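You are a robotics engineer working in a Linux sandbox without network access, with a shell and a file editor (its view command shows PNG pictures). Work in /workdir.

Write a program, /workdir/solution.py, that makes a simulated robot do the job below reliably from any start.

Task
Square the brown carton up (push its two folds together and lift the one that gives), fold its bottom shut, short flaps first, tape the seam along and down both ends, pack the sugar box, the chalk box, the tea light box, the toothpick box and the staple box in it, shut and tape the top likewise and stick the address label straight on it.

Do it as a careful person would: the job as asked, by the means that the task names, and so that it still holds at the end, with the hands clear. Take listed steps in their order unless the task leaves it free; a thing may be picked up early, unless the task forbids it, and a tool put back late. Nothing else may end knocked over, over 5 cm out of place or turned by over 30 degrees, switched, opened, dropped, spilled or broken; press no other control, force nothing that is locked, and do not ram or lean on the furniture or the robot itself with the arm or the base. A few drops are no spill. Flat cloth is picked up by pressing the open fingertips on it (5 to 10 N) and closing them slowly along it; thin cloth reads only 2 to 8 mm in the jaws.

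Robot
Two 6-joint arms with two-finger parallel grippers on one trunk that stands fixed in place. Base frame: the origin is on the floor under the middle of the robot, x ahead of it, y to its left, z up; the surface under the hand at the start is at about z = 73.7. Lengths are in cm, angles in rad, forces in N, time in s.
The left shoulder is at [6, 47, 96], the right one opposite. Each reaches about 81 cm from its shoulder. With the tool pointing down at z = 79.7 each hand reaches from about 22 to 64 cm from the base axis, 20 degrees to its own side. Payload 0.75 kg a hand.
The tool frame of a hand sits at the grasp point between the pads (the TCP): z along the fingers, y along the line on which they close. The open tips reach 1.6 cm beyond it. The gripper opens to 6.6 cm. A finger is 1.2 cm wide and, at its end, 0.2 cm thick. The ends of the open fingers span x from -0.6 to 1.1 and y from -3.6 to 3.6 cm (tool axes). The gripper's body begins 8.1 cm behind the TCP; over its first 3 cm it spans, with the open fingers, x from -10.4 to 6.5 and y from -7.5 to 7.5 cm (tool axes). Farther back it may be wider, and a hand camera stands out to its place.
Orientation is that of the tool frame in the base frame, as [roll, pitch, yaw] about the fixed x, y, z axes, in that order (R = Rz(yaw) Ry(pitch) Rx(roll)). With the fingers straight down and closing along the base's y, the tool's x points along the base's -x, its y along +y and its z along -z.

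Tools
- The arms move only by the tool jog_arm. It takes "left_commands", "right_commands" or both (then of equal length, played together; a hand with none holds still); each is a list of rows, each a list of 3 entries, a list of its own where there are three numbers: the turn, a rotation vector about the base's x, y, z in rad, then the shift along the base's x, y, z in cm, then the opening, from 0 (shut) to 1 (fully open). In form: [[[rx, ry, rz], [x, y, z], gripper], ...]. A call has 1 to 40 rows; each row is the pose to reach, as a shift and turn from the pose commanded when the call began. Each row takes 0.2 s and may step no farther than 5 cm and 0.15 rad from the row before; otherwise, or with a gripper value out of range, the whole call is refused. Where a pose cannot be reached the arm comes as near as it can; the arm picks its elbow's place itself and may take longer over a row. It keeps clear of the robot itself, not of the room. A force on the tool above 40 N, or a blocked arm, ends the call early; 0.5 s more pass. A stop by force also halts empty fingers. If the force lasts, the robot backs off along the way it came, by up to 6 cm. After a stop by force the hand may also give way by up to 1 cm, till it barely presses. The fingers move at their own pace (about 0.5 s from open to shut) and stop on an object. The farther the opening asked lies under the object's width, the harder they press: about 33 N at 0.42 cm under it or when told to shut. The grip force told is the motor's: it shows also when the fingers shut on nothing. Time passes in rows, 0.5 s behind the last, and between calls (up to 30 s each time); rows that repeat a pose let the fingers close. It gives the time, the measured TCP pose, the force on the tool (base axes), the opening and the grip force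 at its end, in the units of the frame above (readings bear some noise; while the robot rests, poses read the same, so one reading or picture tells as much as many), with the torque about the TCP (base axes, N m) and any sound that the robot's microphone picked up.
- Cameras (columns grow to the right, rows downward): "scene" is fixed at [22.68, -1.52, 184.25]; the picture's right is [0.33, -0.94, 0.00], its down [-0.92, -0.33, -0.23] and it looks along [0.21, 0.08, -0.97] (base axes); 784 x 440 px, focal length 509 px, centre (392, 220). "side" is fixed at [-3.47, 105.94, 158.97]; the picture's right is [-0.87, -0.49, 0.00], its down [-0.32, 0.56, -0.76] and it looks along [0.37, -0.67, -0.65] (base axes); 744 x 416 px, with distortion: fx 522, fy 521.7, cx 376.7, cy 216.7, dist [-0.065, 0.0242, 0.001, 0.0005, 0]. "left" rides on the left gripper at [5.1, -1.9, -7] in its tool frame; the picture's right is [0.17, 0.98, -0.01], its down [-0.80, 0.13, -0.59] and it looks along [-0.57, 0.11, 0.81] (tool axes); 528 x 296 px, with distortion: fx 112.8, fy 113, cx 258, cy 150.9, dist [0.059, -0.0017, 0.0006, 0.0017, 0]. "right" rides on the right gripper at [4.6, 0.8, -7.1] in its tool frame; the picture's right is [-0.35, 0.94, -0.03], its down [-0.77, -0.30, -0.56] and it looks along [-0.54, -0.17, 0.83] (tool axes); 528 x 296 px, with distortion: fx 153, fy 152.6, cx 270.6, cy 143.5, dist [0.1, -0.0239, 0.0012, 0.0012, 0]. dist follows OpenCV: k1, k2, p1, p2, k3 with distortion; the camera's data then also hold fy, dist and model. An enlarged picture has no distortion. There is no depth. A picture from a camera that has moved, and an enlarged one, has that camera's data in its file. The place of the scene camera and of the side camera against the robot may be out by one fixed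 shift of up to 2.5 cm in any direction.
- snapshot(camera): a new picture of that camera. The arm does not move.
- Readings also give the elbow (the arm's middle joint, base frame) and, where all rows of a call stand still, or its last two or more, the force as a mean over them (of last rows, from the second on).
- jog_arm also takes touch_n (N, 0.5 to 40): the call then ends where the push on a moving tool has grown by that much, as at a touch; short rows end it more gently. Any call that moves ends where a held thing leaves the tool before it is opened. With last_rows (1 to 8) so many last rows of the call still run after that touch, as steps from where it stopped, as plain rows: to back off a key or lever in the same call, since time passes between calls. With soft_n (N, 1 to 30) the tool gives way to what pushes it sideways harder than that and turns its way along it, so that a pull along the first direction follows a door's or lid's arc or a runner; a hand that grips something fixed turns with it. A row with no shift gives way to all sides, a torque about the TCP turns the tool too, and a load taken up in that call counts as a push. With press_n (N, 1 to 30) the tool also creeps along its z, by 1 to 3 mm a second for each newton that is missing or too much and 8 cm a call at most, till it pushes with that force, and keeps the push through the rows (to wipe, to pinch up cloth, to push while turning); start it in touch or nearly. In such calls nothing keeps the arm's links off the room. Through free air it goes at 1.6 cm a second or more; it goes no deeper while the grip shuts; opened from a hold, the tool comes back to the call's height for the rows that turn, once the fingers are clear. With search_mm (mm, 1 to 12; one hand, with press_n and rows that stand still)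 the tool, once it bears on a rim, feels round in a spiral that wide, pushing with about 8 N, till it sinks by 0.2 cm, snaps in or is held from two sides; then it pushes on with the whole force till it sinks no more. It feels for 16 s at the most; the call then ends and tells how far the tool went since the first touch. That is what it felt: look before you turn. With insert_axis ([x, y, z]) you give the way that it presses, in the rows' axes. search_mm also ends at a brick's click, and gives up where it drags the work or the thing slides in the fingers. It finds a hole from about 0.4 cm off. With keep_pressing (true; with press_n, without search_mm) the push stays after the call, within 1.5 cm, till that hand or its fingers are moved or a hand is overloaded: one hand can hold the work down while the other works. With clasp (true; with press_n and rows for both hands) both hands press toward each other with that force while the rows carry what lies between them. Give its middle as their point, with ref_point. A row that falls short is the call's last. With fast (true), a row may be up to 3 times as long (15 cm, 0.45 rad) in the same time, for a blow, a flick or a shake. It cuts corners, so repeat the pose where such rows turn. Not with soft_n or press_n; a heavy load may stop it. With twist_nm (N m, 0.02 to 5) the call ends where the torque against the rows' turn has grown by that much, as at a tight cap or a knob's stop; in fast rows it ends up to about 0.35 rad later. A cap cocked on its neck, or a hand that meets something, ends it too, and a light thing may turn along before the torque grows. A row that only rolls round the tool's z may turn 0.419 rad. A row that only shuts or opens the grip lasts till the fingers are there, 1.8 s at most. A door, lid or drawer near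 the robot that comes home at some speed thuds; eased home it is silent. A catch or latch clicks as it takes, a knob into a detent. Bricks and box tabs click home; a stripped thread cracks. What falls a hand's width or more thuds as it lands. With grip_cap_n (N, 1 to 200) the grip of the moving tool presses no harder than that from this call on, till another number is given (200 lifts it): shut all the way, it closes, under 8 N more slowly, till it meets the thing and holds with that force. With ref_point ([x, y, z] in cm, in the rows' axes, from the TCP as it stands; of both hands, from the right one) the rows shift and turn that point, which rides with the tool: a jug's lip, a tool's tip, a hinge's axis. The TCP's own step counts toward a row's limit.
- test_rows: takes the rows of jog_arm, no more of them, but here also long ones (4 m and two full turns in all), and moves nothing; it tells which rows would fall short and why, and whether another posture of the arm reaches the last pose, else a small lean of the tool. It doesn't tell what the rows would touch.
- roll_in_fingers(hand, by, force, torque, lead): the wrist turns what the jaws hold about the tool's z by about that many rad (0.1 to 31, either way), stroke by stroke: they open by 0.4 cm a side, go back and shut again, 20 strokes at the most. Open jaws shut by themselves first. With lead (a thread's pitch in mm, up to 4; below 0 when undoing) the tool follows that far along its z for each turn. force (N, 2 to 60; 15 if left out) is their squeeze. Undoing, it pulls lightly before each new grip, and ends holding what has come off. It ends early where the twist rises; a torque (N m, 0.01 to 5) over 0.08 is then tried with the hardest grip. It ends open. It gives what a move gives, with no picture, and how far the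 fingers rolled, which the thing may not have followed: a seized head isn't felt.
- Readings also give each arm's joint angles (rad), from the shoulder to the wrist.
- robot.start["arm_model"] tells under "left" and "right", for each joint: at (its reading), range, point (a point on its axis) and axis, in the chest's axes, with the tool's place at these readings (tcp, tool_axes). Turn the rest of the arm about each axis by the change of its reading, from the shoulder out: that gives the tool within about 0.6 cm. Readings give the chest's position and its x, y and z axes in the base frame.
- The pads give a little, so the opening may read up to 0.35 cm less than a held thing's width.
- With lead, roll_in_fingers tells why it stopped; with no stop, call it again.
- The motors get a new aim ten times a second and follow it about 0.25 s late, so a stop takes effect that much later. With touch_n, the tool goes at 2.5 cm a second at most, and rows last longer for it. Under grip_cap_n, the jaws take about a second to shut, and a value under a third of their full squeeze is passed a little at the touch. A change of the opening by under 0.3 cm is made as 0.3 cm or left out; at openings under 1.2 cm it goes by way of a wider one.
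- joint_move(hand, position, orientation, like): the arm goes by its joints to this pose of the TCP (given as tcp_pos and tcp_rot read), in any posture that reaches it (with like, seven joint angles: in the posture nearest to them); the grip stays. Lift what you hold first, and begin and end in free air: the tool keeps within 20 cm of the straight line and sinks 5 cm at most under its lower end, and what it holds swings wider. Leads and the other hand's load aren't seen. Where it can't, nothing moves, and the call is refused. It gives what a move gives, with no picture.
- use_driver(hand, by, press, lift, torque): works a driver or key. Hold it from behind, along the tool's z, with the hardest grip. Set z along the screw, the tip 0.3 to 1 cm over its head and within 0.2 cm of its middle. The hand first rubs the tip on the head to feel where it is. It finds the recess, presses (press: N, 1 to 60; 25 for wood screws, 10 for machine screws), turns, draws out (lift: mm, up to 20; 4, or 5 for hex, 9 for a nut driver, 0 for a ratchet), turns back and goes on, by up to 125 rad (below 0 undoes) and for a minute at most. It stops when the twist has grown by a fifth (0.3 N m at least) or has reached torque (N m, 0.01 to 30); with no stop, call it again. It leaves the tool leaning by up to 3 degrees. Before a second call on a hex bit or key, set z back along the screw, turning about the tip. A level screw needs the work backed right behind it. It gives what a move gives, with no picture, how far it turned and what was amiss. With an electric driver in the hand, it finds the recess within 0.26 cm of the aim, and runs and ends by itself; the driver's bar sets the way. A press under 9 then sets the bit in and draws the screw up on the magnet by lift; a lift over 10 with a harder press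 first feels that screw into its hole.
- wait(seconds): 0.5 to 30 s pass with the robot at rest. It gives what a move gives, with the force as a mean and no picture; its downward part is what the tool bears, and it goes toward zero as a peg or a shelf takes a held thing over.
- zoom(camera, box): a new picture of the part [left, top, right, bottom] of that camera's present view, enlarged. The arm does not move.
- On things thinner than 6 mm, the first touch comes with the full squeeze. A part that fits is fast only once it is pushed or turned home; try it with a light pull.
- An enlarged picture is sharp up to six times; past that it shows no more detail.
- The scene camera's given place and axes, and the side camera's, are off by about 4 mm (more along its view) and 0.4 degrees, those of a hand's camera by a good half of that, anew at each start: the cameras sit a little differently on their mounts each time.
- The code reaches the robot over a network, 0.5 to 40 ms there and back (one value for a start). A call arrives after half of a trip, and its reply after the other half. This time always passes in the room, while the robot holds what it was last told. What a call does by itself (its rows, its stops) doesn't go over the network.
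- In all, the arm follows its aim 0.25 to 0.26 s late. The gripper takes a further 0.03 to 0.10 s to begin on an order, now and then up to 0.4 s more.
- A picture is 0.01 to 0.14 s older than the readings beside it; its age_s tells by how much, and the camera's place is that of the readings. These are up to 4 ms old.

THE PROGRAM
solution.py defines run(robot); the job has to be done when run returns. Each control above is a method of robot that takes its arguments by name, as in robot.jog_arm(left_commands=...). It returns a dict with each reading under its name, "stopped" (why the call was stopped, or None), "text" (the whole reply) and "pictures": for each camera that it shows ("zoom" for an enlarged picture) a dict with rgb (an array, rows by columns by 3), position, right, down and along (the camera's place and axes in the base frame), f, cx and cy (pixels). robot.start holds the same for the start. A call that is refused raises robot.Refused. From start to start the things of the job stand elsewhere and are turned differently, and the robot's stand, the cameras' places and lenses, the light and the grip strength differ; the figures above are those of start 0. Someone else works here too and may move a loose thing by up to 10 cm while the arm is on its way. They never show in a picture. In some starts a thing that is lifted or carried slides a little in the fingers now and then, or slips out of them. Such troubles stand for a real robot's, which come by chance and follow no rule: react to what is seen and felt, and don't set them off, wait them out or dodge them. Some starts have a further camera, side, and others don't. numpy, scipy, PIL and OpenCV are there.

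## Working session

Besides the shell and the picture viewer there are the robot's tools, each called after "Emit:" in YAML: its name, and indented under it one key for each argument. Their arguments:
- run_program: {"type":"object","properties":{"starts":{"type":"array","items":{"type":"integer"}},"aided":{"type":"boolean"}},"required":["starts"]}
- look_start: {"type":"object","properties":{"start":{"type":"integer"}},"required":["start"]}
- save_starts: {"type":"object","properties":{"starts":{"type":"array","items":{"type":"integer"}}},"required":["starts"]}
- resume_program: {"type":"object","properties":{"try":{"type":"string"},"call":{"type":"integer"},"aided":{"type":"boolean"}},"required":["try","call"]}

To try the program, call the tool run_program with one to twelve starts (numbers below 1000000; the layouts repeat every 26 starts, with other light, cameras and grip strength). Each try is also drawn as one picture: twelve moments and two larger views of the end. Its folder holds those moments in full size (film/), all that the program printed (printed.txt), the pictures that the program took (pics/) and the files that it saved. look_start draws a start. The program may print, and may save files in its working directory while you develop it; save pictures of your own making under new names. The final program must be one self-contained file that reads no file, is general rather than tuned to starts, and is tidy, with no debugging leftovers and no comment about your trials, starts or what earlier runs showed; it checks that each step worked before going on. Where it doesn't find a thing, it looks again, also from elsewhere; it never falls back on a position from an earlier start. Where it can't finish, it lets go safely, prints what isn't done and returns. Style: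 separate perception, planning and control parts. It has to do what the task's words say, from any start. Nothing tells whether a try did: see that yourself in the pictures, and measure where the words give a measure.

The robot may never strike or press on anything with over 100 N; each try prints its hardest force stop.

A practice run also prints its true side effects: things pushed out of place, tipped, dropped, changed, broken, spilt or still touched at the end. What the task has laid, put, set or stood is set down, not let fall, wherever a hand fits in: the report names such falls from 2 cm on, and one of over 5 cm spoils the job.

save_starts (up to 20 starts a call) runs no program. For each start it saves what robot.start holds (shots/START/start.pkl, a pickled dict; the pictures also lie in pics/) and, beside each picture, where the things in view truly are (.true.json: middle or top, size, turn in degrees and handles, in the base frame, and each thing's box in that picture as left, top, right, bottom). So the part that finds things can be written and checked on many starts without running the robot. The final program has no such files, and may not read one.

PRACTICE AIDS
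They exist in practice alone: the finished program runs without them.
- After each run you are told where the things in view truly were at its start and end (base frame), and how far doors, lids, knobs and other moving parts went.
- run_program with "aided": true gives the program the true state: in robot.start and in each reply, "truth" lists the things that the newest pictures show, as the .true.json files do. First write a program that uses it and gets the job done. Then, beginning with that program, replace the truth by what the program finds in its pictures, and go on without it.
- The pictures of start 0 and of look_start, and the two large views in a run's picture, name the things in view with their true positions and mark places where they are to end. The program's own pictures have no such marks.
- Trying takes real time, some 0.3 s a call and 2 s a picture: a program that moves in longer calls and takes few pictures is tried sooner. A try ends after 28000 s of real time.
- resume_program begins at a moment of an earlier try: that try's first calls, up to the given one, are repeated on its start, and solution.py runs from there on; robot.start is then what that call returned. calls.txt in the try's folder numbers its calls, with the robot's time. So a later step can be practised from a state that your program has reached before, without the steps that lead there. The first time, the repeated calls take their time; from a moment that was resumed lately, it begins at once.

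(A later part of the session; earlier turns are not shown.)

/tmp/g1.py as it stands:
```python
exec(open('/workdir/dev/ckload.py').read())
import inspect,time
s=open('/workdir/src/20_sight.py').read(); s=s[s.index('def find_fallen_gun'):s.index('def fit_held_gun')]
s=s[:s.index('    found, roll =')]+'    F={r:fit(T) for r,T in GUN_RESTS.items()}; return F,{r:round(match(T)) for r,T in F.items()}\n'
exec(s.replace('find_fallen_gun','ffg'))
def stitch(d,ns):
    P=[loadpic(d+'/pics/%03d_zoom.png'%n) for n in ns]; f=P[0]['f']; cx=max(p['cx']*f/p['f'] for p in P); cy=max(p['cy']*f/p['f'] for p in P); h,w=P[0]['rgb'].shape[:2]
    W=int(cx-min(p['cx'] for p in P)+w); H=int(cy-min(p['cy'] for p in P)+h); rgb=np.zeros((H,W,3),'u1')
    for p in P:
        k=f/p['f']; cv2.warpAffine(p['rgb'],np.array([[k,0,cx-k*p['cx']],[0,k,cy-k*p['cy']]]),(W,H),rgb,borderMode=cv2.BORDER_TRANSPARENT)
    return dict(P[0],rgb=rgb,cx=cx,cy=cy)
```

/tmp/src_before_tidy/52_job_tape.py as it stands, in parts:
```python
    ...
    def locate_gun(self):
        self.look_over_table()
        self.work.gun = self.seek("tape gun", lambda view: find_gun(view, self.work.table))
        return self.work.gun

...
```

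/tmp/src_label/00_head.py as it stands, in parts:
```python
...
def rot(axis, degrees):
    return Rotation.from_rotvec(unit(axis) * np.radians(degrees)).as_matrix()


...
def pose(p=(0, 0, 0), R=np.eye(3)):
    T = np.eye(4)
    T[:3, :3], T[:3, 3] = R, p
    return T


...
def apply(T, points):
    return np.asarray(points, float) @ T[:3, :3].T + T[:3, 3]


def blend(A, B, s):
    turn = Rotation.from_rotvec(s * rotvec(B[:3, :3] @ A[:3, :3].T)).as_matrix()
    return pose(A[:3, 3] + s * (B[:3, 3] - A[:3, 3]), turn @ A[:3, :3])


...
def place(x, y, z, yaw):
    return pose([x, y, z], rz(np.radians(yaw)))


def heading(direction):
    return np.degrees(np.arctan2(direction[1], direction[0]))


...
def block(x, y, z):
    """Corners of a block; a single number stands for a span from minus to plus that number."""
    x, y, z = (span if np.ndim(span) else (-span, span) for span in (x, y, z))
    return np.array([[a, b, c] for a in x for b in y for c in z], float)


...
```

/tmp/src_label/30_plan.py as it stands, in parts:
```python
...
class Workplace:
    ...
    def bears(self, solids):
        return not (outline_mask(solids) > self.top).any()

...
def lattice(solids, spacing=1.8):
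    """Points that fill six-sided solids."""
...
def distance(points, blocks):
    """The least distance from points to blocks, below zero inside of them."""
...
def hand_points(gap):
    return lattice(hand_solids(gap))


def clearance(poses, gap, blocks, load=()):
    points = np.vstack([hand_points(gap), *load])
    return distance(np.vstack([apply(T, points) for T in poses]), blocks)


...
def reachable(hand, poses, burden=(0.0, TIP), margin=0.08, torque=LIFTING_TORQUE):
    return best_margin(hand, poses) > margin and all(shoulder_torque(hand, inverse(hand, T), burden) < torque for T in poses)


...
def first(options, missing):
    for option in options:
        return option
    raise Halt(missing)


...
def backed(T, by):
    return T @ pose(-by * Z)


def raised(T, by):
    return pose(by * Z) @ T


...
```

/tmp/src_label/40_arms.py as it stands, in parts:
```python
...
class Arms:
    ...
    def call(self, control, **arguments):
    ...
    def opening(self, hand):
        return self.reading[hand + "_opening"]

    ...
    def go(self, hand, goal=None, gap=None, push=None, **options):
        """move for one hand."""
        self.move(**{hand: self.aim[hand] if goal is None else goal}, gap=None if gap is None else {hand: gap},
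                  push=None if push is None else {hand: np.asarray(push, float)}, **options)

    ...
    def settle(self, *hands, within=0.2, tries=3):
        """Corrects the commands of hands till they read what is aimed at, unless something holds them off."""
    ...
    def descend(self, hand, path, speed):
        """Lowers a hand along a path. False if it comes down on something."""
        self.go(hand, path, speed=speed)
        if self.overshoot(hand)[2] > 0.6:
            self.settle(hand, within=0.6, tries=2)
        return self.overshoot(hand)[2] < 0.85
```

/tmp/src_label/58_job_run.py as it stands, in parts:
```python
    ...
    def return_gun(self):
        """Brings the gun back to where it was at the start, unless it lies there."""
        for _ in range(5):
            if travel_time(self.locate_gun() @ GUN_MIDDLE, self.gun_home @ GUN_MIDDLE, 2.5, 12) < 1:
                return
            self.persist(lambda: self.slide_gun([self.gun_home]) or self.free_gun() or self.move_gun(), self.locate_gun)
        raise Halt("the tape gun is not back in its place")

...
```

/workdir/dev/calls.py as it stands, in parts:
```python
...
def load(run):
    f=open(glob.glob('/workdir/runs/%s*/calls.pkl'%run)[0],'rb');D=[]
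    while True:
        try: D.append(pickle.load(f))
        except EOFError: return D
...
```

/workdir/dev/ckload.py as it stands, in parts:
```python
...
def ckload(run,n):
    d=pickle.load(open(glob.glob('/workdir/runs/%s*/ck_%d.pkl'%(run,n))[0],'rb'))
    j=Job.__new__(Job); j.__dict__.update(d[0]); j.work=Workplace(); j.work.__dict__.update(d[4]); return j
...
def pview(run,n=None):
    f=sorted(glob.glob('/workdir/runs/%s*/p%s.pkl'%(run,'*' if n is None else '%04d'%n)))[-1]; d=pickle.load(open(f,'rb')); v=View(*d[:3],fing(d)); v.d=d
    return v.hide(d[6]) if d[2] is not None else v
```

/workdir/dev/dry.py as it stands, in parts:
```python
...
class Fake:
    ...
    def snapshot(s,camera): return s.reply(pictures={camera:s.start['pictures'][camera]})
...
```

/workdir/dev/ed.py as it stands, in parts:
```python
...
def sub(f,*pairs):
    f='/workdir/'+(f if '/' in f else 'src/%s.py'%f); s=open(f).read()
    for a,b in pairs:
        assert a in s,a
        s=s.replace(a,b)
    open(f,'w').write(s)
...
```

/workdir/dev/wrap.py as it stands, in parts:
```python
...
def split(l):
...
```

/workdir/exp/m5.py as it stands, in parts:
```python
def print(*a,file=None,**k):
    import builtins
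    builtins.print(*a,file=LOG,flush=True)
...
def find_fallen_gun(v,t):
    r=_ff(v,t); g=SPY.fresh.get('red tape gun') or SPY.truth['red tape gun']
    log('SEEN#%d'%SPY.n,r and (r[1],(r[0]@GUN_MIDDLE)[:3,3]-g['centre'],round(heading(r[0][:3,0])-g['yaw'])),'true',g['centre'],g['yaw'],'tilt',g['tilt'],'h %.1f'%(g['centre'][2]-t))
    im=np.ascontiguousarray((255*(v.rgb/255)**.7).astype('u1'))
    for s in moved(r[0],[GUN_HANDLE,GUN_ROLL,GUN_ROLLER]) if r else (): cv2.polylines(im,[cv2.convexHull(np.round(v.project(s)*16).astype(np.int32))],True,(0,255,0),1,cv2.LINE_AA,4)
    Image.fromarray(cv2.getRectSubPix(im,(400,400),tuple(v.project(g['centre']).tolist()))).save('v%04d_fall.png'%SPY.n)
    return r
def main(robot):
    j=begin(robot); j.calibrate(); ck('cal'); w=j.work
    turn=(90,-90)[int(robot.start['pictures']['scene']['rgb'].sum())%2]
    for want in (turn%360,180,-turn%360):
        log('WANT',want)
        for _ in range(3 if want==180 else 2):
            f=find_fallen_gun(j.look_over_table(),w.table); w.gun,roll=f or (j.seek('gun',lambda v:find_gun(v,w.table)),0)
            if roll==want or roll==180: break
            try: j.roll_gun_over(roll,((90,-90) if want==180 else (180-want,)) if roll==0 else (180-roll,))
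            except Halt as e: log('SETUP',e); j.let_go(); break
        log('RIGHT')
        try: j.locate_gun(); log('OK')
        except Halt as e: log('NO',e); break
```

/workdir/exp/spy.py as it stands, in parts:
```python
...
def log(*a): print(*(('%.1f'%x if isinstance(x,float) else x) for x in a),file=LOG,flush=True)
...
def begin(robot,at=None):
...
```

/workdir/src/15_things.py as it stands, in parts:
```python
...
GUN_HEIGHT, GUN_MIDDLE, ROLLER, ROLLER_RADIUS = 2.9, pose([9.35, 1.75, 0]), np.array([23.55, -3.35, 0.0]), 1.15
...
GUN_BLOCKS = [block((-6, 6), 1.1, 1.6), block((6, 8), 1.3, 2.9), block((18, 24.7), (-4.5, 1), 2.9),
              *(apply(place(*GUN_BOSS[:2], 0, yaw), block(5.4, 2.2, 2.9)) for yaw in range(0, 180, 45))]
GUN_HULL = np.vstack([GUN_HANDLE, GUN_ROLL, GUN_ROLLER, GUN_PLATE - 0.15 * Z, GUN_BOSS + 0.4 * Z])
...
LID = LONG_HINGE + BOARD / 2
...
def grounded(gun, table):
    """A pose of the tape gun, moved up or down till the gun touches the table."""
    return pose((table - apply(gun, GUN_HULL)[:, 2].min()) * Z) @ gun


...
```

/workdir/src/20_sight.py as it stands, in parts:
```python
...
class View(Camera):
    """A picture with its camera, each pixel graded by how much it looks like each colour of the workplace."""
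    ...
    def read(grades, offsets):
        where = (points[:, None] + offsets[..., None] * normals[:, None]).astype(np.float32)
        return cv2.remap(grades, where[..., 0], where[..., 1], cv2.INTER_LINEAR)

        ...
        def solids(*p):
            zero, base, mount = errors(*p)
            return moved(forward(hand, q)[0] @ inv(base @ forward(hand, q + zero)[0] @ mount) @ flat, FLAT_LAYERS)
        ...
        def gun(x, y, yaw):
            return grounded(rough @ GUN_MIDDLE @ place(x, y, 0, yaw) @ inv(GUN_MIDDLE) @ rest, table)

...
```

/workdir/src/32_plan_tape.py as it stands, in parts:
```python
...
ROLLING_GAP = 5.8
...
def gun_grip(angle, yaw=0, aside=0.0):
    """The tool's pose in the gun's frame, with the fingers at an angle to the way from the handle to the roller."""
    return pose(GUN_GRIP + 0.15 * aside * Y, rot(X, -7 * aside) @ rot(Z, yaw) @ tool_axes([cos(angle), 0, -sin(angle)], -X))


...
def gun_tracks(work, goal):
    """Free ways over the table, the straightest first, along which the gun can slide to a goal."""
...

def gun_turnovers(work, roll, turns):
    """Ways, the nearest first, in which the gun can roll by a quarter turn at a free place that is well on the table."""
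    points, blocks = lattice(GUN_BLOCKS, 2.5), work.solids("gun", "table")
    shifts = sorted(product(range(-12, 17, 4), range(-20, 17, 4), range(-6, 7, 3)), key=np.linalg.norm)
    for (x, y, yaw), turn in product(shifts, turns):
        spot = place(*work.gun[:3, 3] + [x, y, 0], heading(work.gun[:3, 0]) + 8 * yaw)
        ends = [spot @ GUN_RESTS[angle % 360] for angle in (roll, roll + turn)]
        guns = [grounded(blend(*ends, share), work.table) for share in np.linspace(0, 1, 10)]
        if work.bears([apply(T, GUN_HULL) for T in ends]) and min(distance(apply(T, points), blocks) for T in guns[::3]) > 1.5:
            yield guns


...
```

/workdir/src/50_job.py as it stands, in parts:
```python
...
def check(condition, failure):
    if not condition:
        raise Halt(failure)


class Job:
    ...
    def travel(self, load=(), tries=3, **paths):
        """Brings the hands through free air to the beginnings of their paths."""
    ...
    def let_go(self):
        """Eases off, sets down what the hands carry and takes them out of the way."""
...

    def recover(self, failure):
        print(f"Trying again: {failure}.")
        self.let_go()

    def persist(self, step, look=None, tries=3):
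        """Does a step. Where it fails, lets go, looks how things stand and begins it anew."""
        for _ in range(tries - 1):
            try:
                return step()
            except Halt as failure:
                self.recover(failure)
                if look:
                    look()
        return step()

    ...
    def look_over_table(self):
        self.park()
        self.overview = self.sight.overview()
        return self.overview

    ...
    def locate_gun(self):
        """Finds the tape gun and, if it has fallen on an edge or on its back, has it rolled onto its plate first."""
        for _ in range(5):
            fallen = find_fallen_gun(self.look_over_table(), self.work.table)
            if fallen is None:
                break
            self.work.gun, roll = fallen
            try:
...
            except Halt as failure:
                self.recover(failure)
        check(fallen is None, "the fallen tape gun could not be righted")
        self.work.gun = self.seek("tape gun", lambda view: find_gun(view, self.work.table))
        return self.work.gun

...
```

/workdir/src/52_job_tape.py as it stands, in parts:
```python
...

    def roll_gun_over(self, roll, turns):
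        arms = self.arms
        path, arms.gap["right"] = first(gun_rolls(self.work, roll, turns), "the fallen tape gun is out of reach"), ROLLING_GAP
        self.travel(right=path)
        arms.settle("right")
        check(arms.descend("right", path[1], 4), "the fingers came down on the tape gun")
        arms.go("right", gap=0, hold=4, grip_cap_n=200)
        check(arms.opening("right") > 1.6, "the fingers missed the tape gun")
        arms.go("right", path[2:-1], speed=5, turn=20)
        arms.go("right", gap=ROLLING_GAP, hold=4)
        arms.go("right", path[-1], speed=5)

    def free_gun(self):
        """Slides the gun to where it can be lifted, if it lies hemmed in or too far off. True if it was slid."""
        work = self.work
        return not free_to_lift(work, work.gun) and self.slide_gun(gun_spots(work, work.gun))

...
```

View /workdir/view/a.png

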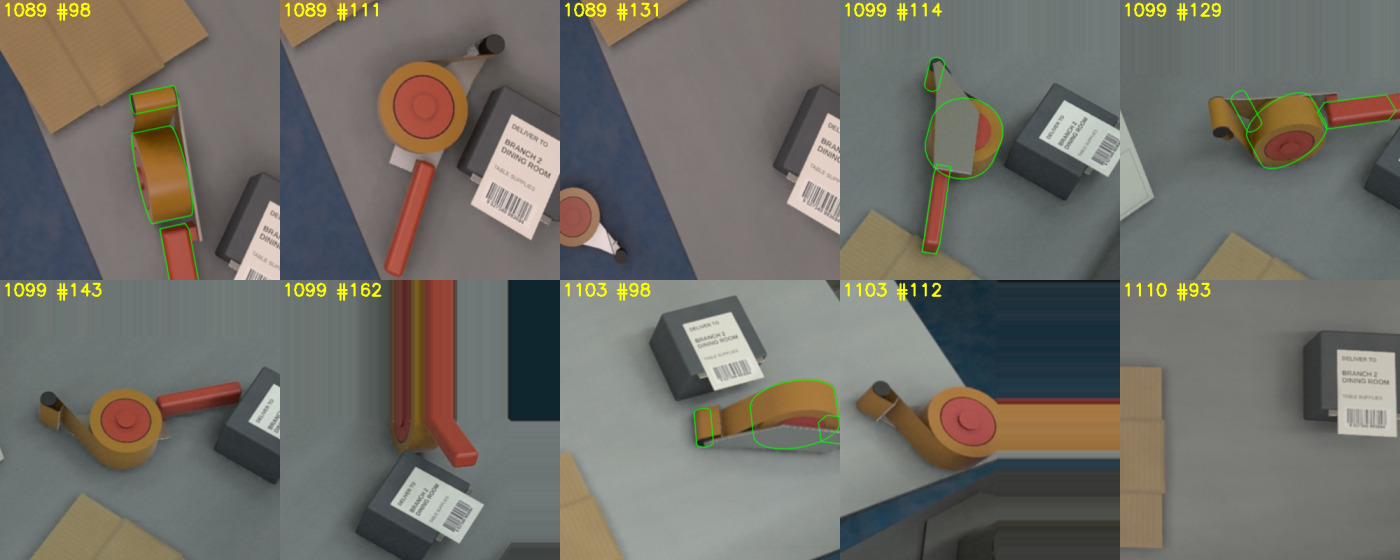

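```bash
cd /workdir; python3 - <<'E'
f='/workdir/src/32_plan_tape.py'; s=open(f).read(); s=s[:s.index('def gun_turnovers')]
s+='''def gun_turnovers(work, roll):
    """Ways, the nearest first, in which the gun can roll from its edge onto its plate at a free place well on the table."""
    points, blocks = lattice(GUN_BLOCKS, 2.5), work.solids("gun", "table")
    for x, y, turn in sorted(product(range(-12, 17, 4), range(-20, 17, 4), range(-6, 7, 3)), key=np.linalg.norm):
        spot = place(*work.gun[:3, 3] + [x, y, 0], heading(work.gun[:3, 0]) + 8 * turn)
        guns = [grounded(blend(spot @ GUN_RESTS[roll], spot, share), work.table) for share in np.linspace(0, 1, 10)]
        if work.bears([apply(T, GUN_HULL) for T in guns[::3]]) and min(distance(apply(T, points), blocks) for T in guns[::3]) > 1:
            yield guns


def gun_rolls(work, roll):
    """Paths on which the right hand slides the gun on its edge to a free place and rolls it most of the way onto its plate.

    The opened hand turns upright before it leaves, or the gun would ride along on its lower finger.
    """
    def clear(poses):
        return reachable("right", poses) and clearance(poses, ROLLING_GAP, work.solids("gun", "table")) > 0.4

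    def off_table(T):
        return raised(T, max(0, work.table + 0.4 - apply(T, hand_points(ROLLING_GAP))[:, 2].min()))

    holds = [backed(pose(along * X, rot(X, -roll) @ gun_grip(angle)[:3, :3] @ rot(Z, flip)), 0.3)
             for along, angle, flip in product((4, 0), (85, 73, 62), (180, 0))]
    holds = [hold for hold in holds if clear([backed(work.gun @ hold, 7), work.gun @ hold])]
    for steps, guns, hold in product((6, 5, 4), gun_turnovers(work, roll), holds):
        tilted = off_table(guns[steps] @ hold)
        upright = pose(tilted[:3, 3], (guns[0] @ hold)[:3, :3])
        leaving = [tilted, upright, backed(upright, 8)]
        for track in islice(gun_tracks(work, guns[0]), 2) if clear(leaving) else ():
            path = [backed(work.gun @ hold, 7), *(off_table(T @ hold) for T in track + guns[:steps]), *leaving]
            if clear(path):
                yield path
'''
open(f,'w').write(s)
exec(open('/workdir/dev/ed.py').read())
sub('50_job',('''        """Finds the tape gun and, if it has fallen on an edge or on its back, has it rolled onto its plate first."""
        for _ in range(5):
            fallen = find_fallen_gun(self.look_over_table(), self.work.table)
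            if fallen is None:
                break
            self.work.gun, roll = fallen
            try:
                self.roll_gun_over(roll, (-90, 90) if roll == 180 else (roll - 180,))
            except Halt as failure:
                self.recover(failure)
        check(fallen is None, "the fallen tape gun could not be righted")
''','''        self.persist(self.right_gun)
'''),('''                self.recover(failure)
''','''                print(f"Trying again: {failure}.")
                self.let_go()
'''),('''    def recover(self, failure):
        print(f"Trying again: {failure}.")
        self.let_go()

''',''))
f='/workdir/src/52_job_tape.py'; s=open(f).read()
s=s[:s.index('    def roll_gun_over')]+'''    def right_gun(self):
        """Looks over the table and, if the gun has fallen onto an edge, rolls it back onto its plate."""
        arms, work = self.arms, self.work
        fallen = find_fallen_gun(self.look_over_table(), work.table)
        if fallen is None:
            return
        work.gun, roll = fallen
        check(roll != 180, "the tape gun has fallen on its back")
        path, arms.gap["right"] = first(gun_rolls(work, roll), "the fallen tape gun is out of reach"), ROLLING_GAP
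        self.travel(right=path)
        arms.settle("right")
        check(arms.descend("right", path[1], 4), "the fingers came down on the tape gun")
        arms.go("right", gap=0, hold=4, grip_cap_n=200)
        check(arms.opening("right") > 1.6, "the fingers missed the tape gun")
        arms.go("right", path[2:-2], speed=5, turn=20)
        arms.go("right", gap=ROLLING_GAP, hold=4)
        arms.go("right", path[-2:], speed=5, turn=20)
        check(find_fallen_gun(self.look_over_table(), work.table) is None, "the tape gun did not tip onto its plate")

'''+s[s.index('    def free_gun'):]
open(f,'w').write(s)
f='/workdir/exp/m5.py'; s=open(f).read(); s=s[:s.index('def main')]
s+='''def main(robot):
    def off(f): return np.linalg.norm(np.subtract(pickle.load(open(f,'rb'))[3]['cams']['scene']['position'],cam))
    cam=robot.snapshot(camera='scene')['pictures']['scene']['position']
    f=min(glob.glob('/workdir/runs/172_*/ck_*.pkl'),key=off); log(f,off(f))
    j=begin(robot,(f.split('/')[-2],int(f.split('_')[-1][:-4]))); j.arms.call('wait',seconds=0.5); j.arms.gap['right']=5.8
    g=j.locate_gun(); log('OK',(g@GUN_MIDDLE)[:3,3],heading(g[:3,0])); j.return_gun(); log('HOME')
'''
open(f,'w').write(s)
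E
cat > /tmp/g6.py <<'E'
exec(open('/tmp/g1.py').read())
j=ckload('172_start1110',65); w=j.work; w.boxes={}; w.carton=[apply(place(41.1,9.5,80,53),block(8,11,LID))]
v=View(stitch('/workdir/runs/169_start1110',range(849,853)),j.sight.correction); w.gun,roll=find_fallen_gun(v,w.table); print((w.gun@GUN_MIDDLE)[:3,3],roll)
p=next(gun_rolls(w,roll),None); print(p and (len(p),p[1][:3,3],p[-3][:3,3],p[-3][:3,2]))
E
python3 /tmp/g6.py; cat > /tmp/g7.py <<'E'
exec(open('/tmp/g1.py').read())
for d in sorted(glob.glob('/workdir/runs/16[028]_*')+glob.glob('/workdir/runs/1[45][29]_*')):
    fs=[f for f in sorted(glob.glob(d+'/p*.pkl')) if os.path.getsize(f)>2.5e6 and int(f[-8:-4])>150]
    for f in fs[:2]+fs[-3:]:
      try:
        v=pview(d.split('/')[-1],int(f[-8:-4])); g=v.d[3]['red tape gun']
        if v.d[2] is not None: continue
        F,m=ffg(v,v.d[3]['label feeder']['centre'][2]-3.7 if 'label feeder' in v.d[3] else ckload(d.split('/')[-1],min(int(x.split('_')[-1][:-4]) for x in glob.glob(d+'/ck_*'))).work.table); print(d[-13:],f[-8:-4],*m.values(),flush=True)
      except Exception as e: pass
E
(OMP_NUM_THREADS=1 timeout 700 python3 /tmp/g7.py > /tmp/g7.out 2>&1 &) ; dev/b.sh exp/m5.py && echo built
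```

```text
built
Traceback (most recent call last):
  File "/tmp/g6.py", line 3, in <module>
    v=View(stitch('/workdir/runs/169_start1110',range(849,853)),j.sight.correction); w.gun,roll=find_fallen_gun(v,w.table); print((w.gun@GUN_MIDDLE)[:3,3],roll)
                                                                ^^^^^^^
AttributeError: 'Job' object has no attribute 'sight'
```

```bash
cd /workdir; sed -i "s/j.sight.correction/pickle.load(open('\/workdir\/runs\/172_start1110\/ck_65.pkl','rb'))[2]['correction']/" /tmp/g6.py; python3 /tmp/g6.py; wc -l /tmp/g7.out; awk '{m=$4; if($5>m)m=$5; if($6>m)m=$6; if (m>0.58*$3 || $3<55) print}' /tmp/g7.out; grep -c "def right_gun" solution.py
```

```text
[ 42.93 -47.52  79.67] 270
None
171 /tmp/g7.out
160_start1055 0172 -50 -34 -27 -27
160_start1055 0178 -50 -32 -27 -27
160_start1055 0172 -50 -34 -27 -27
160_start1055 0178 -50 -32 -27 -27
160_start1071 0695 33 -5 -3 -1
168_start1071 0714 26 -7 -2 -10
1
```

```bash
cd /workdir && ls -la dev src exp && cat dev/final.sh dev/b.sh && cat /tmp/g6.py && cat exp/m5.py
```

```text
dev:
total 952
drwxr-xr-x  2 agent agent   4096 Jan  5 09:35 .
drwxr-xr-x 11 agent agent   4096 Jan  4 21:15 ..
-rwxr-xr-x  1 agent agent    363 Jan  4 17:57 all.sh
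-rwxr-xr-x  1 agent agent    155 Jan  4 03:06 b.sh
-rwxr-xr-x  1 agent agent    342 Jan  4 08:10 c.sh
-rw-r--r--  1 agent agent    867 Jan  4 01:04 calls.py
-rw-r--r--  1 agent agent   1128 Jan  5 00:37 cartonfit.py
-rw-r--r--  1 agent agent 170260 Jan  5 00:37 cf0.pkl
-rw-r--r--  1 agent agent 171452 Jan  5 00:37 cf1.pkl
-rw-r--r--  1 agent agent    651 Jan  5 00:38 ckload.py
-rw-r--r--  1 agent agent   3115 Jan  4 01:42 dry.py
-rw-r--r--  1 agent agent   3265 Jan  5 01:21 dry2.py
-rw-r--r--  1 agent agent   1594 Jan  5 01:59 dry_more.py
-rw-r--r--  1 agent agent   1000 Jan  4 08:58 ed.py
-rw-r--r--  1 agent agent   1197 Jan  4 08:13 env.py
-rwxr-xr-x  1 agent agent   1222 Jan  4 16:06 final.sh
-rw-r--r--  1 agent agent   1458 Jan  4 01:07 fitf.py
-rw-r--r--  1 agent agent   1719 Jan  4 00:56 fith.py
-rw-r--r--  1 agent agent   1411 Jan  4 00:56 fitj.py
-rw-r--r--  1 agent agent    717 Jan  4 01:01 fitk.py
-rw-r--r--  1 agent agent    752 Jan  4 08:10 folds.py
-rwxr-xr-x  1 agent agent    316 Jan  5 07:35 g.sh
-rw-r--r--  1 agent agent   2301 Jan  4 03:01 geo.py
-rw-r--r--  1 agent agent   1012 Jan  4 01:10 grid.py
-rw-r--r--  1 agent agent   1292 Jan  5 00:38 handbox.py
-rw-r--r--  1 agent agent   1335 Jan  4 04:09 held.py
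-rw-r--r--  1 agent agent   1027 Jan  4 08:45 holds.py
-rwxr-xr-x  1 agent agent     98 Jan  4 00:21 l.sh
-rw-r--r--  1 agent agent    975 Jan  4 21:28 labstat.py
-rw-r--r--  1 agent agent   1014 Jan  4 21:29 labstat2.py
-rw-r--r--  1 agent agent   5563 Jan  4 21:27 labviews.json
-rw-r--r--  1 agent agent    802 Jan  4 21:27 labviews.py
-rw-r--r--  1 agent agent   1708 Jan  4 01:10 layouts.py
-rw-r--r--  1 agent agent   1026 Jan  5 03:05 lean.py
-rw-r--r--  1 agent agent   1472 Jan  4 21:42 margins.py
-rw-r--r--  1 agent agent    708 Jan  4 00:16 mont.py
-rw-r--r--  1 agent agent   1026 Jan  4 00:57 ov.py
-rw-r--r--  1 agent agent    540 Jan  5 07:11 pat.py
-rw-r--r--  1 agent agent   1320 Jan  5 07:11 pat2.py
-rw-r--r--  1 agent agent   1127 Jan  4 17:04 plan.py
-rw-r--r--  1 agent agent    789 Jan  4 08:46 push.py
-rw-r--r--  1 agent agent    906 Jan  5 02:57 reachmap.py
-rw-r--r--  1 agent agent   1017 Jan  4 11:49 ret.py
-rwxr-xr-x  1 agent agent    599 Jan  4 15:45 s.sh
-rw-r--r--  1 agent agent    705 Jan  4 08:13 short.py
-rw-r--r--  1 agent agent 130992 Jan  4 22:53 solution_run143.py
-rw-r--r--  1 agent agent 139878 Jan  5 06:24 solution_run163.py
-rw-r--r--  1 agent agent 141306 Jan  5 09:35 solution_run169.py
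-rw-r--r--  1 agent agent    923 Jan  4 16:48 stands.py
-rwxr-xr-x  1 agent agent    413 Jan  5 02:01 t.sh
-rw-r--r--  1 agent agent    439 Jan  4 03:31 top.py
-rwxr-xr-x  1 agent agent   1294 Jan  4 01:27 v.py
-rw-r--r--  1 agent agent    624 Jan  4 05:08 w.py
-rw-r--r--  1 agent agent   1066 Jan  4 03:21 work.py
-rw-r--r--  1 agent agent   1473 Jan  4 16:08 wrap.py
-rwxr-xr-x  1 agent agent    167 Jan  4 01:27 x.sh

exp:
total 192
drwxr-xr-x  2 agent agent  4096 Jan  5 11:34 .
drwxr-xr-x 11 agent agent  4096 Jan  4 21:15 ..
-rw-r--r--  1 agent agent   950 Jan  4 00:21 e1.py
-rw-r--r--  1 agent agent  1338 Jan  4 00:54 e10.py
-rw-r--r--  1 agent agent   818 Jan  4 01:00 e11.py
-rw-r--r--  1 agent agent  1196 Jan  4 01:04 e12.py
-rw-r--r--  1 agent agent  1193 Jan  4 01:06 e13.py
-rw-r--r--  1 agent agent   793 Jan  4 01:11 e14.py
-rw-r--r--  1 agent agent   446 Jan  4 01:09 e15.py
-rw-r--r--  1 agent agent   250 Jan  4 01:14 e16.py
-rw-r--r--  1 agent agent  1109 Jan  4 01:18 e17.py
-rw-r--r--  1 agent agent    85 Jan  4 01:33 e18.py
-rw-r--r--  1 agent agent   526 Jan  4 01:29 e19.py
-rw-r--r--  1 agent agent   768 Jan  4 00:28 e2.py
-rw-r--r--  1 agent agent   467 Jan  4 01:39 e20.py
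-rw-r--r--  1 agent agent   690 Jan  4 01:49 e21.py
-rw-r--r--  1 agent agent   158 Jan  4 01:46 e22.py
-rw-r--r--  1 agent agent   299 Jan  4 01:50 e23.py
-rw-r--r--  1 agent agent   318 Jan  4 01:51 e24.py
-rw-r--r--  1 agent agent   425 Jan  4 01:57 e25.py
-rw-r--r--  1 agent agent   666 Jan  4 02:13 e26.py
-rw-r--r--  1 agent agent   394 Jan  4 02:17 e27.py
-rw-r--r--  1 agent agent  1107 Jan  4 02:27 e28.py
-rw-r--r--  1 agent agent   888 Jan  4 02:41 e29.py
-rw-r--r--  1 agent agent   658 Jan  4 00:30 e3.py
-rw-r--r--  1 agent agent   467 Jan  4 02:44 e30.py
-rw-r--r--  1 agent agent   658 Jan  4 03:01 e31.py
-rw-r--r--  1 agent agent   460 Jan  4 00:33 e4.py
-rw-r--r--  1 agent agent   892 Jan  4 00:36 e5.py
-rw-r--r--  1 agent agent   941 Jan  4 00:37 e6.py
-rw-r--r--  1 agent agent   703 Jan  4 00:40 e7.py
-rw-r--r--  1 agent agent   725 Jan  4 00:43 e8.py
-rw-r--r--  1 agent agent  1255 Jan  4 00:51 e9.py
-rw-r--r--  1 agent agent  3093 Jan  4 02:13 fold.py
-rw-r--r--  1 agent agent  5256 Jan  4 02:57 gun.py
-rw-r--r--  1 agent agent  7037 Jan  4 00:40 lib0.py
-rw-r--r--  1 agent agent  4049 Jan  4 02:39 lib1.py
-rw-r--r--  1 agent agent   943 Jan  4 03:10 m1.py
-rw-r--r--  1 agent agent   325 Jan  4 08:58 m2.py
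-rw-r--r--  1 agent agent   868 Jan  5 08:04 m3.py
-rw-r--r--  1 agent agent  1280 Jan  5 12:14 m5.py
-rw-r--r--  1 agent agent 11714 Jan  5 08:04 spy.py
-rw-r--r--  1 agent agent  1932 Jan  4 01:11 sq.py
-rw-r--r--  1 agent agent  2686 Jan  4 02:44 turn.py

src:
total 184
drwxr-xr-x  2 agent agent  4096 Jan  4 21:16 .
drwxr-xr-x 11 agent agent  4096 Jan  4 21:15 ..
-rw-r--r--  1 agent agent  6617 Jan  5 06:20 00_head.py
-rw-r--r--  1 agent agent  1519 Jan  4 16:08 05_arm.py
-rw-r--r--  1 agent agent  4945 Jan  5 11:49 15_things.py
-rw-r--r--  1 agent agent 26191 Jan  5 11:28 20_sight.py
-rw-r--r--  1 agent agent 22515 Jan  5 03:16 30_plan.py
-rw-r--r--  1 agent agent  3270 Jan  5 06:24 31_plan_pack.py
-rw-r--r--  1 agent agent 14154 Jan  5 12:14 32_plan_tape.py
-rw-r--r--  1 agent agent  1997 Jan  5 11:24 33_plan_label.py
-rw-r--r--  1 agent agent 11277 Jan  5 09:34 40_arms.py
-rw-r--r--  1 agent agent 13048 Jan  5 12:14 50_job.py
-rw-r--r--  1 agent agent 18236 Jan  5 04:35 51_job_carton.py
-rw-r--r--  1 agent agent 14118 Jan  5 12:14 52_job_tape.py
-rw-r--r--  1 agent agent  2497 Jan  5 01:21 54_job_pack.py
-rw-r--r--  1 agent agent  2645 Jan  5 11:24 56_job_label.py
-rw-r--r--  1 agent agent  4295 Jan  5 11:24 58_job_run.py
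#!/bin/bash
cd /workdir; cat src/*.py > solution.py; python3 -m py_compile solution.py && python3 - <<'P'
import re,ast,collections
s=open('/workdir/solution.py').read(); c=collections.Counter(re.findall(r'\w+',s)); t=ast.parse(s)
names={n.name for n in ast.walk(t) if isinstance(n,(ast.FunctionDef,ast.ClassDef))}|{n.id for n in ast.walk(t) if isinstance(n,ast.Name) and isinstance(n.ctx,ast.Store)}|{a.asname or a.name for n in ast.walk(t) if isinstance(n,(ast.Import,ast.ImportFrom)) for a in n.names}|{n.attr for n in ast.walk(t) if isinstance(n,ast.Attribute) and isinstance(n.ctx,ast.Store)}
print('unused',[n for n in names if c[n]<2 and n!='run'])
for f in ast.walk(t):
    if isinstance(f,ast.FunctionDef):
        st={n.id for n in ast.walk(f) if isinstance(n,ast.Name) and isinstance(n.ctx,ast.Store)}|{a.arg for a in f.args.args}; ld={n.id for n in ast.walk(f) if isinstance(n,ast.Name) and isinstance(n.ctx,ast.Load)}
        if st-ld-{'_','self'}: print('local',f.name,st-ld-{'_','self'})
L=s.split('\n'); print(len(L),'lines; over 140:',sum(len(l)>140 for l in L),'max',max(map(len,L)),'; 3 blank lines:',len(re.findall(r'\n\n\n\n',s)), '; short gaps:',re.findall(r'[^\n]\n\n?(?=((?:def|class) \w+))',s))
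P
#!/bin/bash
# b.sh mainfile : build dev solution from src + spy
cd /workdir; cat src/*.py exp/spy.py "$@" > solution.py; python3 -m py_compile solution.py
exec(open('/tmp/g1.py').read())
j=ckload('172_start1110',65); w=j.work; w.boxes={}; w.carton=[apply(place(41.1,9.5,80,53),block(8,11,LID))]
v=View(stitch('/workdir/runs/169_start1110',range(849,853)),pickle.load(open('/workdir/runs/172_start1110/ck_65.pkl','rb'))[2]['correction']); w.gun,roll=find_fallen_gun(v,w.table); print((w.gun@GUN_MIDDLE)[:3,3],roll)
p=next(gun_rolls(w,roll),None); print(p and (len(p),p[1][:3,3],p[-3][:3,3],p[-3][:3,2]))

def print(*a,file=None,**k):
    import builtins
    builtins.print(*a,file=LOG,flush=True)
_ff=find_fallen_gun
def find_fallen_gun(v,t):
    r=_ff(v,t); g=SPY.fresh.get('red tape gun') or SPY.truth['red tape gun']
    log('SEEN#%d'%SPY.n,r and (r[1],(r[0]@GUN_MIDDLE)[:3,3]-g['centre'],round(heading(r[0][:3,0])-g['yaw'])),'true',g['centre'],g['yaw'],'tilt',g['tilt'],'h %.1f'%(g['centre'][2]-t))
    im=np.ascontiguousarray((255*(v.rgb/255)**.7).astype('u1'))
    for s in moved(r[0],[GUN_HANDLE,GUN_ROLL,GUN_ROLLER]) if r else (): cv2.polylines(im,[cv2.convexHull(np.round(v.project(s)*16).astype(np.int32))],True,(0,255,0),1,cv2.LINE_AA,4)
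    Image.fromarray(cv2.getRectSubPix(im,(400,400),tuple(v.project(g['centre']).tolist()))).save('v%04d_fall.png'%SPY.n)
    return r
def main(robot):
    def off(f): return np.linalg.norm(np.subtract(pickle.load(open(f,'rb'))[3]['cams']['scene']['position'],cam))
    cam=robot.snapshot(camera='scene')['pictures']['scene']['position']
    f=min(glob.glob('/workdir/runs/172_*/ck_*.pkl'),key=off); log(f,off(f))
    j=begin(robot,(f.split('/')[-2],int(f.split('_')[-1][:-4]))); j.arms.call('wait',seconds=0.5); j.arms.gap['right']=5.8
    g=j.locate_gun(); log('OK',(g@GUN_MIDDLE)[:3,3],heading(g[:3,0])); j.return_gun(); log('HOME')
```

```bash
cd /workdir && diff -ru /tmp/src_label src
```

```text
diff -ru /tmp/src_label/15_things.py src/15_things.py
--- /tmp/src_label/15_things.py	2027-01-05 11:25:07.732707640 +0000
+++ src/15_things.py	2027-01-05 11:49:17.559618728 +0000
@@ -17,6 +17,9 @@
 GUN_PLATE = np.array([[x, y, -2.75] for x, y in ((6, -1.2), (6, 1.2), (13, 5.5), (24, -2.3), (24, -4.4))])
 GUN_BLOCKS = [block((-6, 6), 1.1, 1.6), block((6, 8), 1.3, 2.9), block((18, 24.7), (-4.5, 1), 2.9),
               *(apply(place(*GUN_BOSS[:2], 0, yaw), block(5.4, 2.2, 2.9)) for yaw in range(0, 180, 45))]
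+GUN_HULL = np.vstack([GUN_HANDLE, GUN_ROLL, GUN_ROLLER, GUN_PLATE - 0.15 * Z, GUN_BOSS + 0.4 * Z])
+# How the gun rests on its plate, its edges and its back, by the angle through which it is rolled round its handle.
+GUN_RESTS = {roll: pose(R=rot(Y, -rise) @ rot(X, roll)) for roll, rise in ((0, 0), (90, 7), (180, 0), (270, 21))}
 
 # The label's frame is in its middle, x from its free end into the feeder.
 LABEL, LABEL_HEIGHT, FEEDER = block(5.7, 3.8, 0.0), 7.55, block((-2.6, 7.7), 6.3, (-7.5, -0.1))
@@ -53,6 +56,11 @@
     return block(*np.array(BOXES[name][0]) / 2)
 
 
+def grounded(gun, table):
+    """A pose of the tape gun, moved up or down till the gun touches the table."""
+    return pose((table - apply(gun, GUN_HULL)[:, 2].min()) * Z) @ gun
+
+
 def drooping(twist, *bends):
     """The label in three strips, twisted and bent down as it hangs from its free end."""
     hinge, strips = pose([-5.7, 0, 0], rot(X, twist)), []
diff -ru /tmp/src_label/20_sight.py src/20_sight.py
--- /tmp/src_label/20_sight.py	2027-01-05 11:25:07.732724020 +0000
+++ src/20_sight.py	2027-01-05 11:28:20.604700229 +0000
@@ -315,6 +315,30 @@
     return found if view.share(view.colour["red"], moved(found, [GUN_HANDLE, GUN_HUB])) > 0.6 else None
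 
 
+def find_fallen_gun(view, table):
+    """The pose of the tape gun and the angle by which it is rolled, if it rests on an edge or on its back; otherwise None."""
+    def match(gun):
+        plated = apply(inv(gun), view.position)[2] < 0
+        covered, total = plated * view.paint([apply(gun, GUN_PLATE)]), 0.0
+        for part, grades in ((GUN_HANDLE, red), (GUN_HUB * [1, 1, 1 - 2 * plated], red), (GUN_ROLL, amber), (GUN_ROLLER, tip)):
+            shown = cv2.subtract(view.paint([apply(gun, part)]), covered)
+            covered, total = covered | shown, total + (cv2.mean(grades, shown)[0] - 0.4) * cv2.countNonZero(shown)
+        return total * (np.linalg.norm(gun[:3, 3] - view.position) / view.focal) ** 2
+
+    def fit(rest):
+        def gun(x, y, yaw):
+            return grounded(rough @ GUN_MIDDLE @ place(x, y, 0, yaw) @ inv(GUN_MIDDLE) @ rest, table)
+
+        return gun(*climb(lambda *p: match(gun(*p)), [0, 0, 0], [1.5, 1.5, 8]))
+
+    red, amber, tip = view.colour["red"], view.colour["amber"], view.colour["amber"] + view.colour["dark"]
+    parts = [(view.plan(red, table + 3), [GUN_HANDLE]), (view.plan(amber + red / 2, table + 6), [block((8, 18), 2, 0)])]
+    _, *spot, turn = search(parts[:1] + parts, range(-180, 180, 6))
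+    rough = place(*spot, table, turn)
+    found, roll = max(((fit(rest), roll) for roll, rest in GUN_RESTS.items()), key=lambda rested: match(rested[0]))
+    return (found, roll) if roll and match(found) > 35 else None
+
+
 def fit_held_gun(view, tool, hold):
     """The tool's pose in the frame of the gun, which may have swung and slid in the fingers. None if it isn't seen."""
     red = (2 * view.colour["red"] - 0.7) * view.open
diff -ru /tmp/src_label/32_plan_tape.py src/32_plan_tape.py
--- /tmp/src_label/32_plan_tape.py	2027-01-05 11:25:07.732872660 +0000
+++ src/32_plan_tape.py	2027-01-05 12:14:08.764518813 +0000
@@ -1,6 +1,7 @@
 
 
 GUN_GRIP, GUN_GAP, GUN_WEIGHT, GUN_BALANCE = np.array([4.3, 0.0, -0.4]), 4.8, 3.0, np.array([12.0, 1.0, 0.0])
+ROLLING_GAP = 5.8
 TAPING_HOLD = pose([5.2, 0, 0], tool_axes([cos(100), 0, -sin(100)], -X))
 ON_WALL, ON_LID = HALF_LENGTH + BOARD + ROLLER_RADIUS, LID + ROLLER_RADIUS
 
@@ -206,3 +207,37 @@
             path = [backed(track[0] @ hold, 7), *(T @ hold for T in track), backed(track[-1] @ hold, 7)]
             if reachable("right", path, margin=margin) and clearance(path, GUN_GAP, work.solids("gun", "table")) > 0.6:
                 yield path
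+
+
+def gun_turnovers(work, roll):
+    """Ways, the nearest first, in which the gun can roll from its edge onto its plate at a free place well on the table."""
+    points, blocks = lattice(GUN_BLOCKS, 2.5), work.solids("gun", "table")
+    for x, y, turn in sorted(product(range(-12, 17, 4), range(-20, 17, 4), range(-6, 7, 3)), key=np.linalg.norm):
+        spot = place(*work.gun[:3, 3] + [x, y, 0], heading(work.gun[:3, 0]) + 8 * turn)
+        guns = [grounded(blend(spot @ GUN_RESTS[roll], spot, share), work.table) for share in np.linspace(0, 1, 10)]
+        if work.bears([apply(T, GUN_HULL) for T in guns[::3]]) and min(distance(apply(T, points), blocks) for T in guns[::3]) > 1:
+            yield guns
+
+
+def gun_rolls(work, roll):
+    """Paths on which the right hand slides the gun on its edge to a free place and rolls it most of the way onto its plate.
+
+    The opened hand turns upright before it leaves, or the gun would ride along on its lower finger.
+    """
+    def clear(poses):
+        return reachable("right", poses) and clearance(poses, ROLLING_GAP, work.solids("gun", "table")) > 0.4
+
+    def off_table(T):
+        return raised(T, max(0, work.table + 0.4 - apply(T, hand_points(ROLLING_GAP))[:, 2].min()))
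+
+    holds = [backed(pose(along * X, rot(X, -roll) @ gun_grip(angle)[:3, :3] @ rot(Z, flip)), 0.3)
+             for along, angle, flip in product((4, 0), (85, 73, 62), (180, 0))]
+    holds = [hold for hold in holds if clear([backed(work.gun @ hold, 7), work.gun @ hold])]
+    for steps, guns, hold in product((6, 5, 4), gun_turnovers(work, roll), holds):
+        tilted = off_table(guns[steps] @ hold)
+        upright = pose(tilted[:3, 3], (guns[0] @ hold)[:3, :3])
+        leaving = [tilted, upright, backed(upright, 8)]
+        for track in islice(gun_tracks(work, guns[0]), 2) if clear(leaving) else ():
+            path = [backed(work.gun @ hold, 7), *(off_table(T @ hold) for T in track + guns[:steps]), *leaving]
+            if clear(path):
+                yield path
diff -ru /tmp/src_label/50_job.py src/50_job.py
--- /tmp/src_label/50_job.py	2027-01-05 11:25:07.732855860 +0000
+++ src/50_job.py	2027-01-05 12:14:08.777668402 +0000
@@ -111,7 +111,7 @@
         self.work.boxes = {name: self.seek(name, partial(self.spot_box, name)) for name in names}
 
     def locate_gun(self):
-        self.look_over_table()
+        self.persist(self.right_gun)
         self.work.gun = self.seek("tape gun", lambda view: find_gun(view, self.work.table))
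         return self.work.gun
 
diff -ru /tmp/src_label/52_job_tape.py src/52_job_tape.py
--- /tmp/src_label/52_job_tape.py	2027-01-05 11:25:07.732894290 +0000
+++ src/52_job_tape.py	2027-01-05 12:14:08.778001783 +0000
@@ -33,6 +33,25 @@
         self.failed_slides = 0
         return True
 
+    def right_gun(self):
+        """Looks over the table and, if the gun has fallen onto an edge, rolls it back onto its plate."""
+        arms, work = self.arms, self.work
+        fallen = find_fallen_gun(self.look_over_table(), work.table)
+        if fallen is None:
+            return
+        work.gun, roll = fallen
+        check(roll != 180, "the tape gun has fallen on its back")
+        path, arms.gap["right"] = first(gun_rolls(work, roll), "the fallen tape gun is out of reach"), ROLLING_GAP
+        self.travel(right=path)
+        arms.settle("right")
+        check(arms.descend("right", path[1], 4), "the fingers came down on the tape gun")
+        arms.go("right", gap=0, hold=4, grip_cap_n=200)
+        check(arms.opening("right") > 1.6, "the fingers missed the tape gun")
+        arms.go("right", path[2:-2], speed=5, turn=20)
+        arms.go("right", gap=ROLLING_GAP, hold=4)
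+        arms.go("right", path[-2:], speed=5, turn=20)
+        check(find_fallen_gun(self.look_over_table(), work.table) is None, "the tape gun did not tip onto its plate")
+
     def free_gun(self):
         """Slides the gun to where it can be lifted, if it lies hemmed in or too far off. True if it was slid."""
         work = self.work
```

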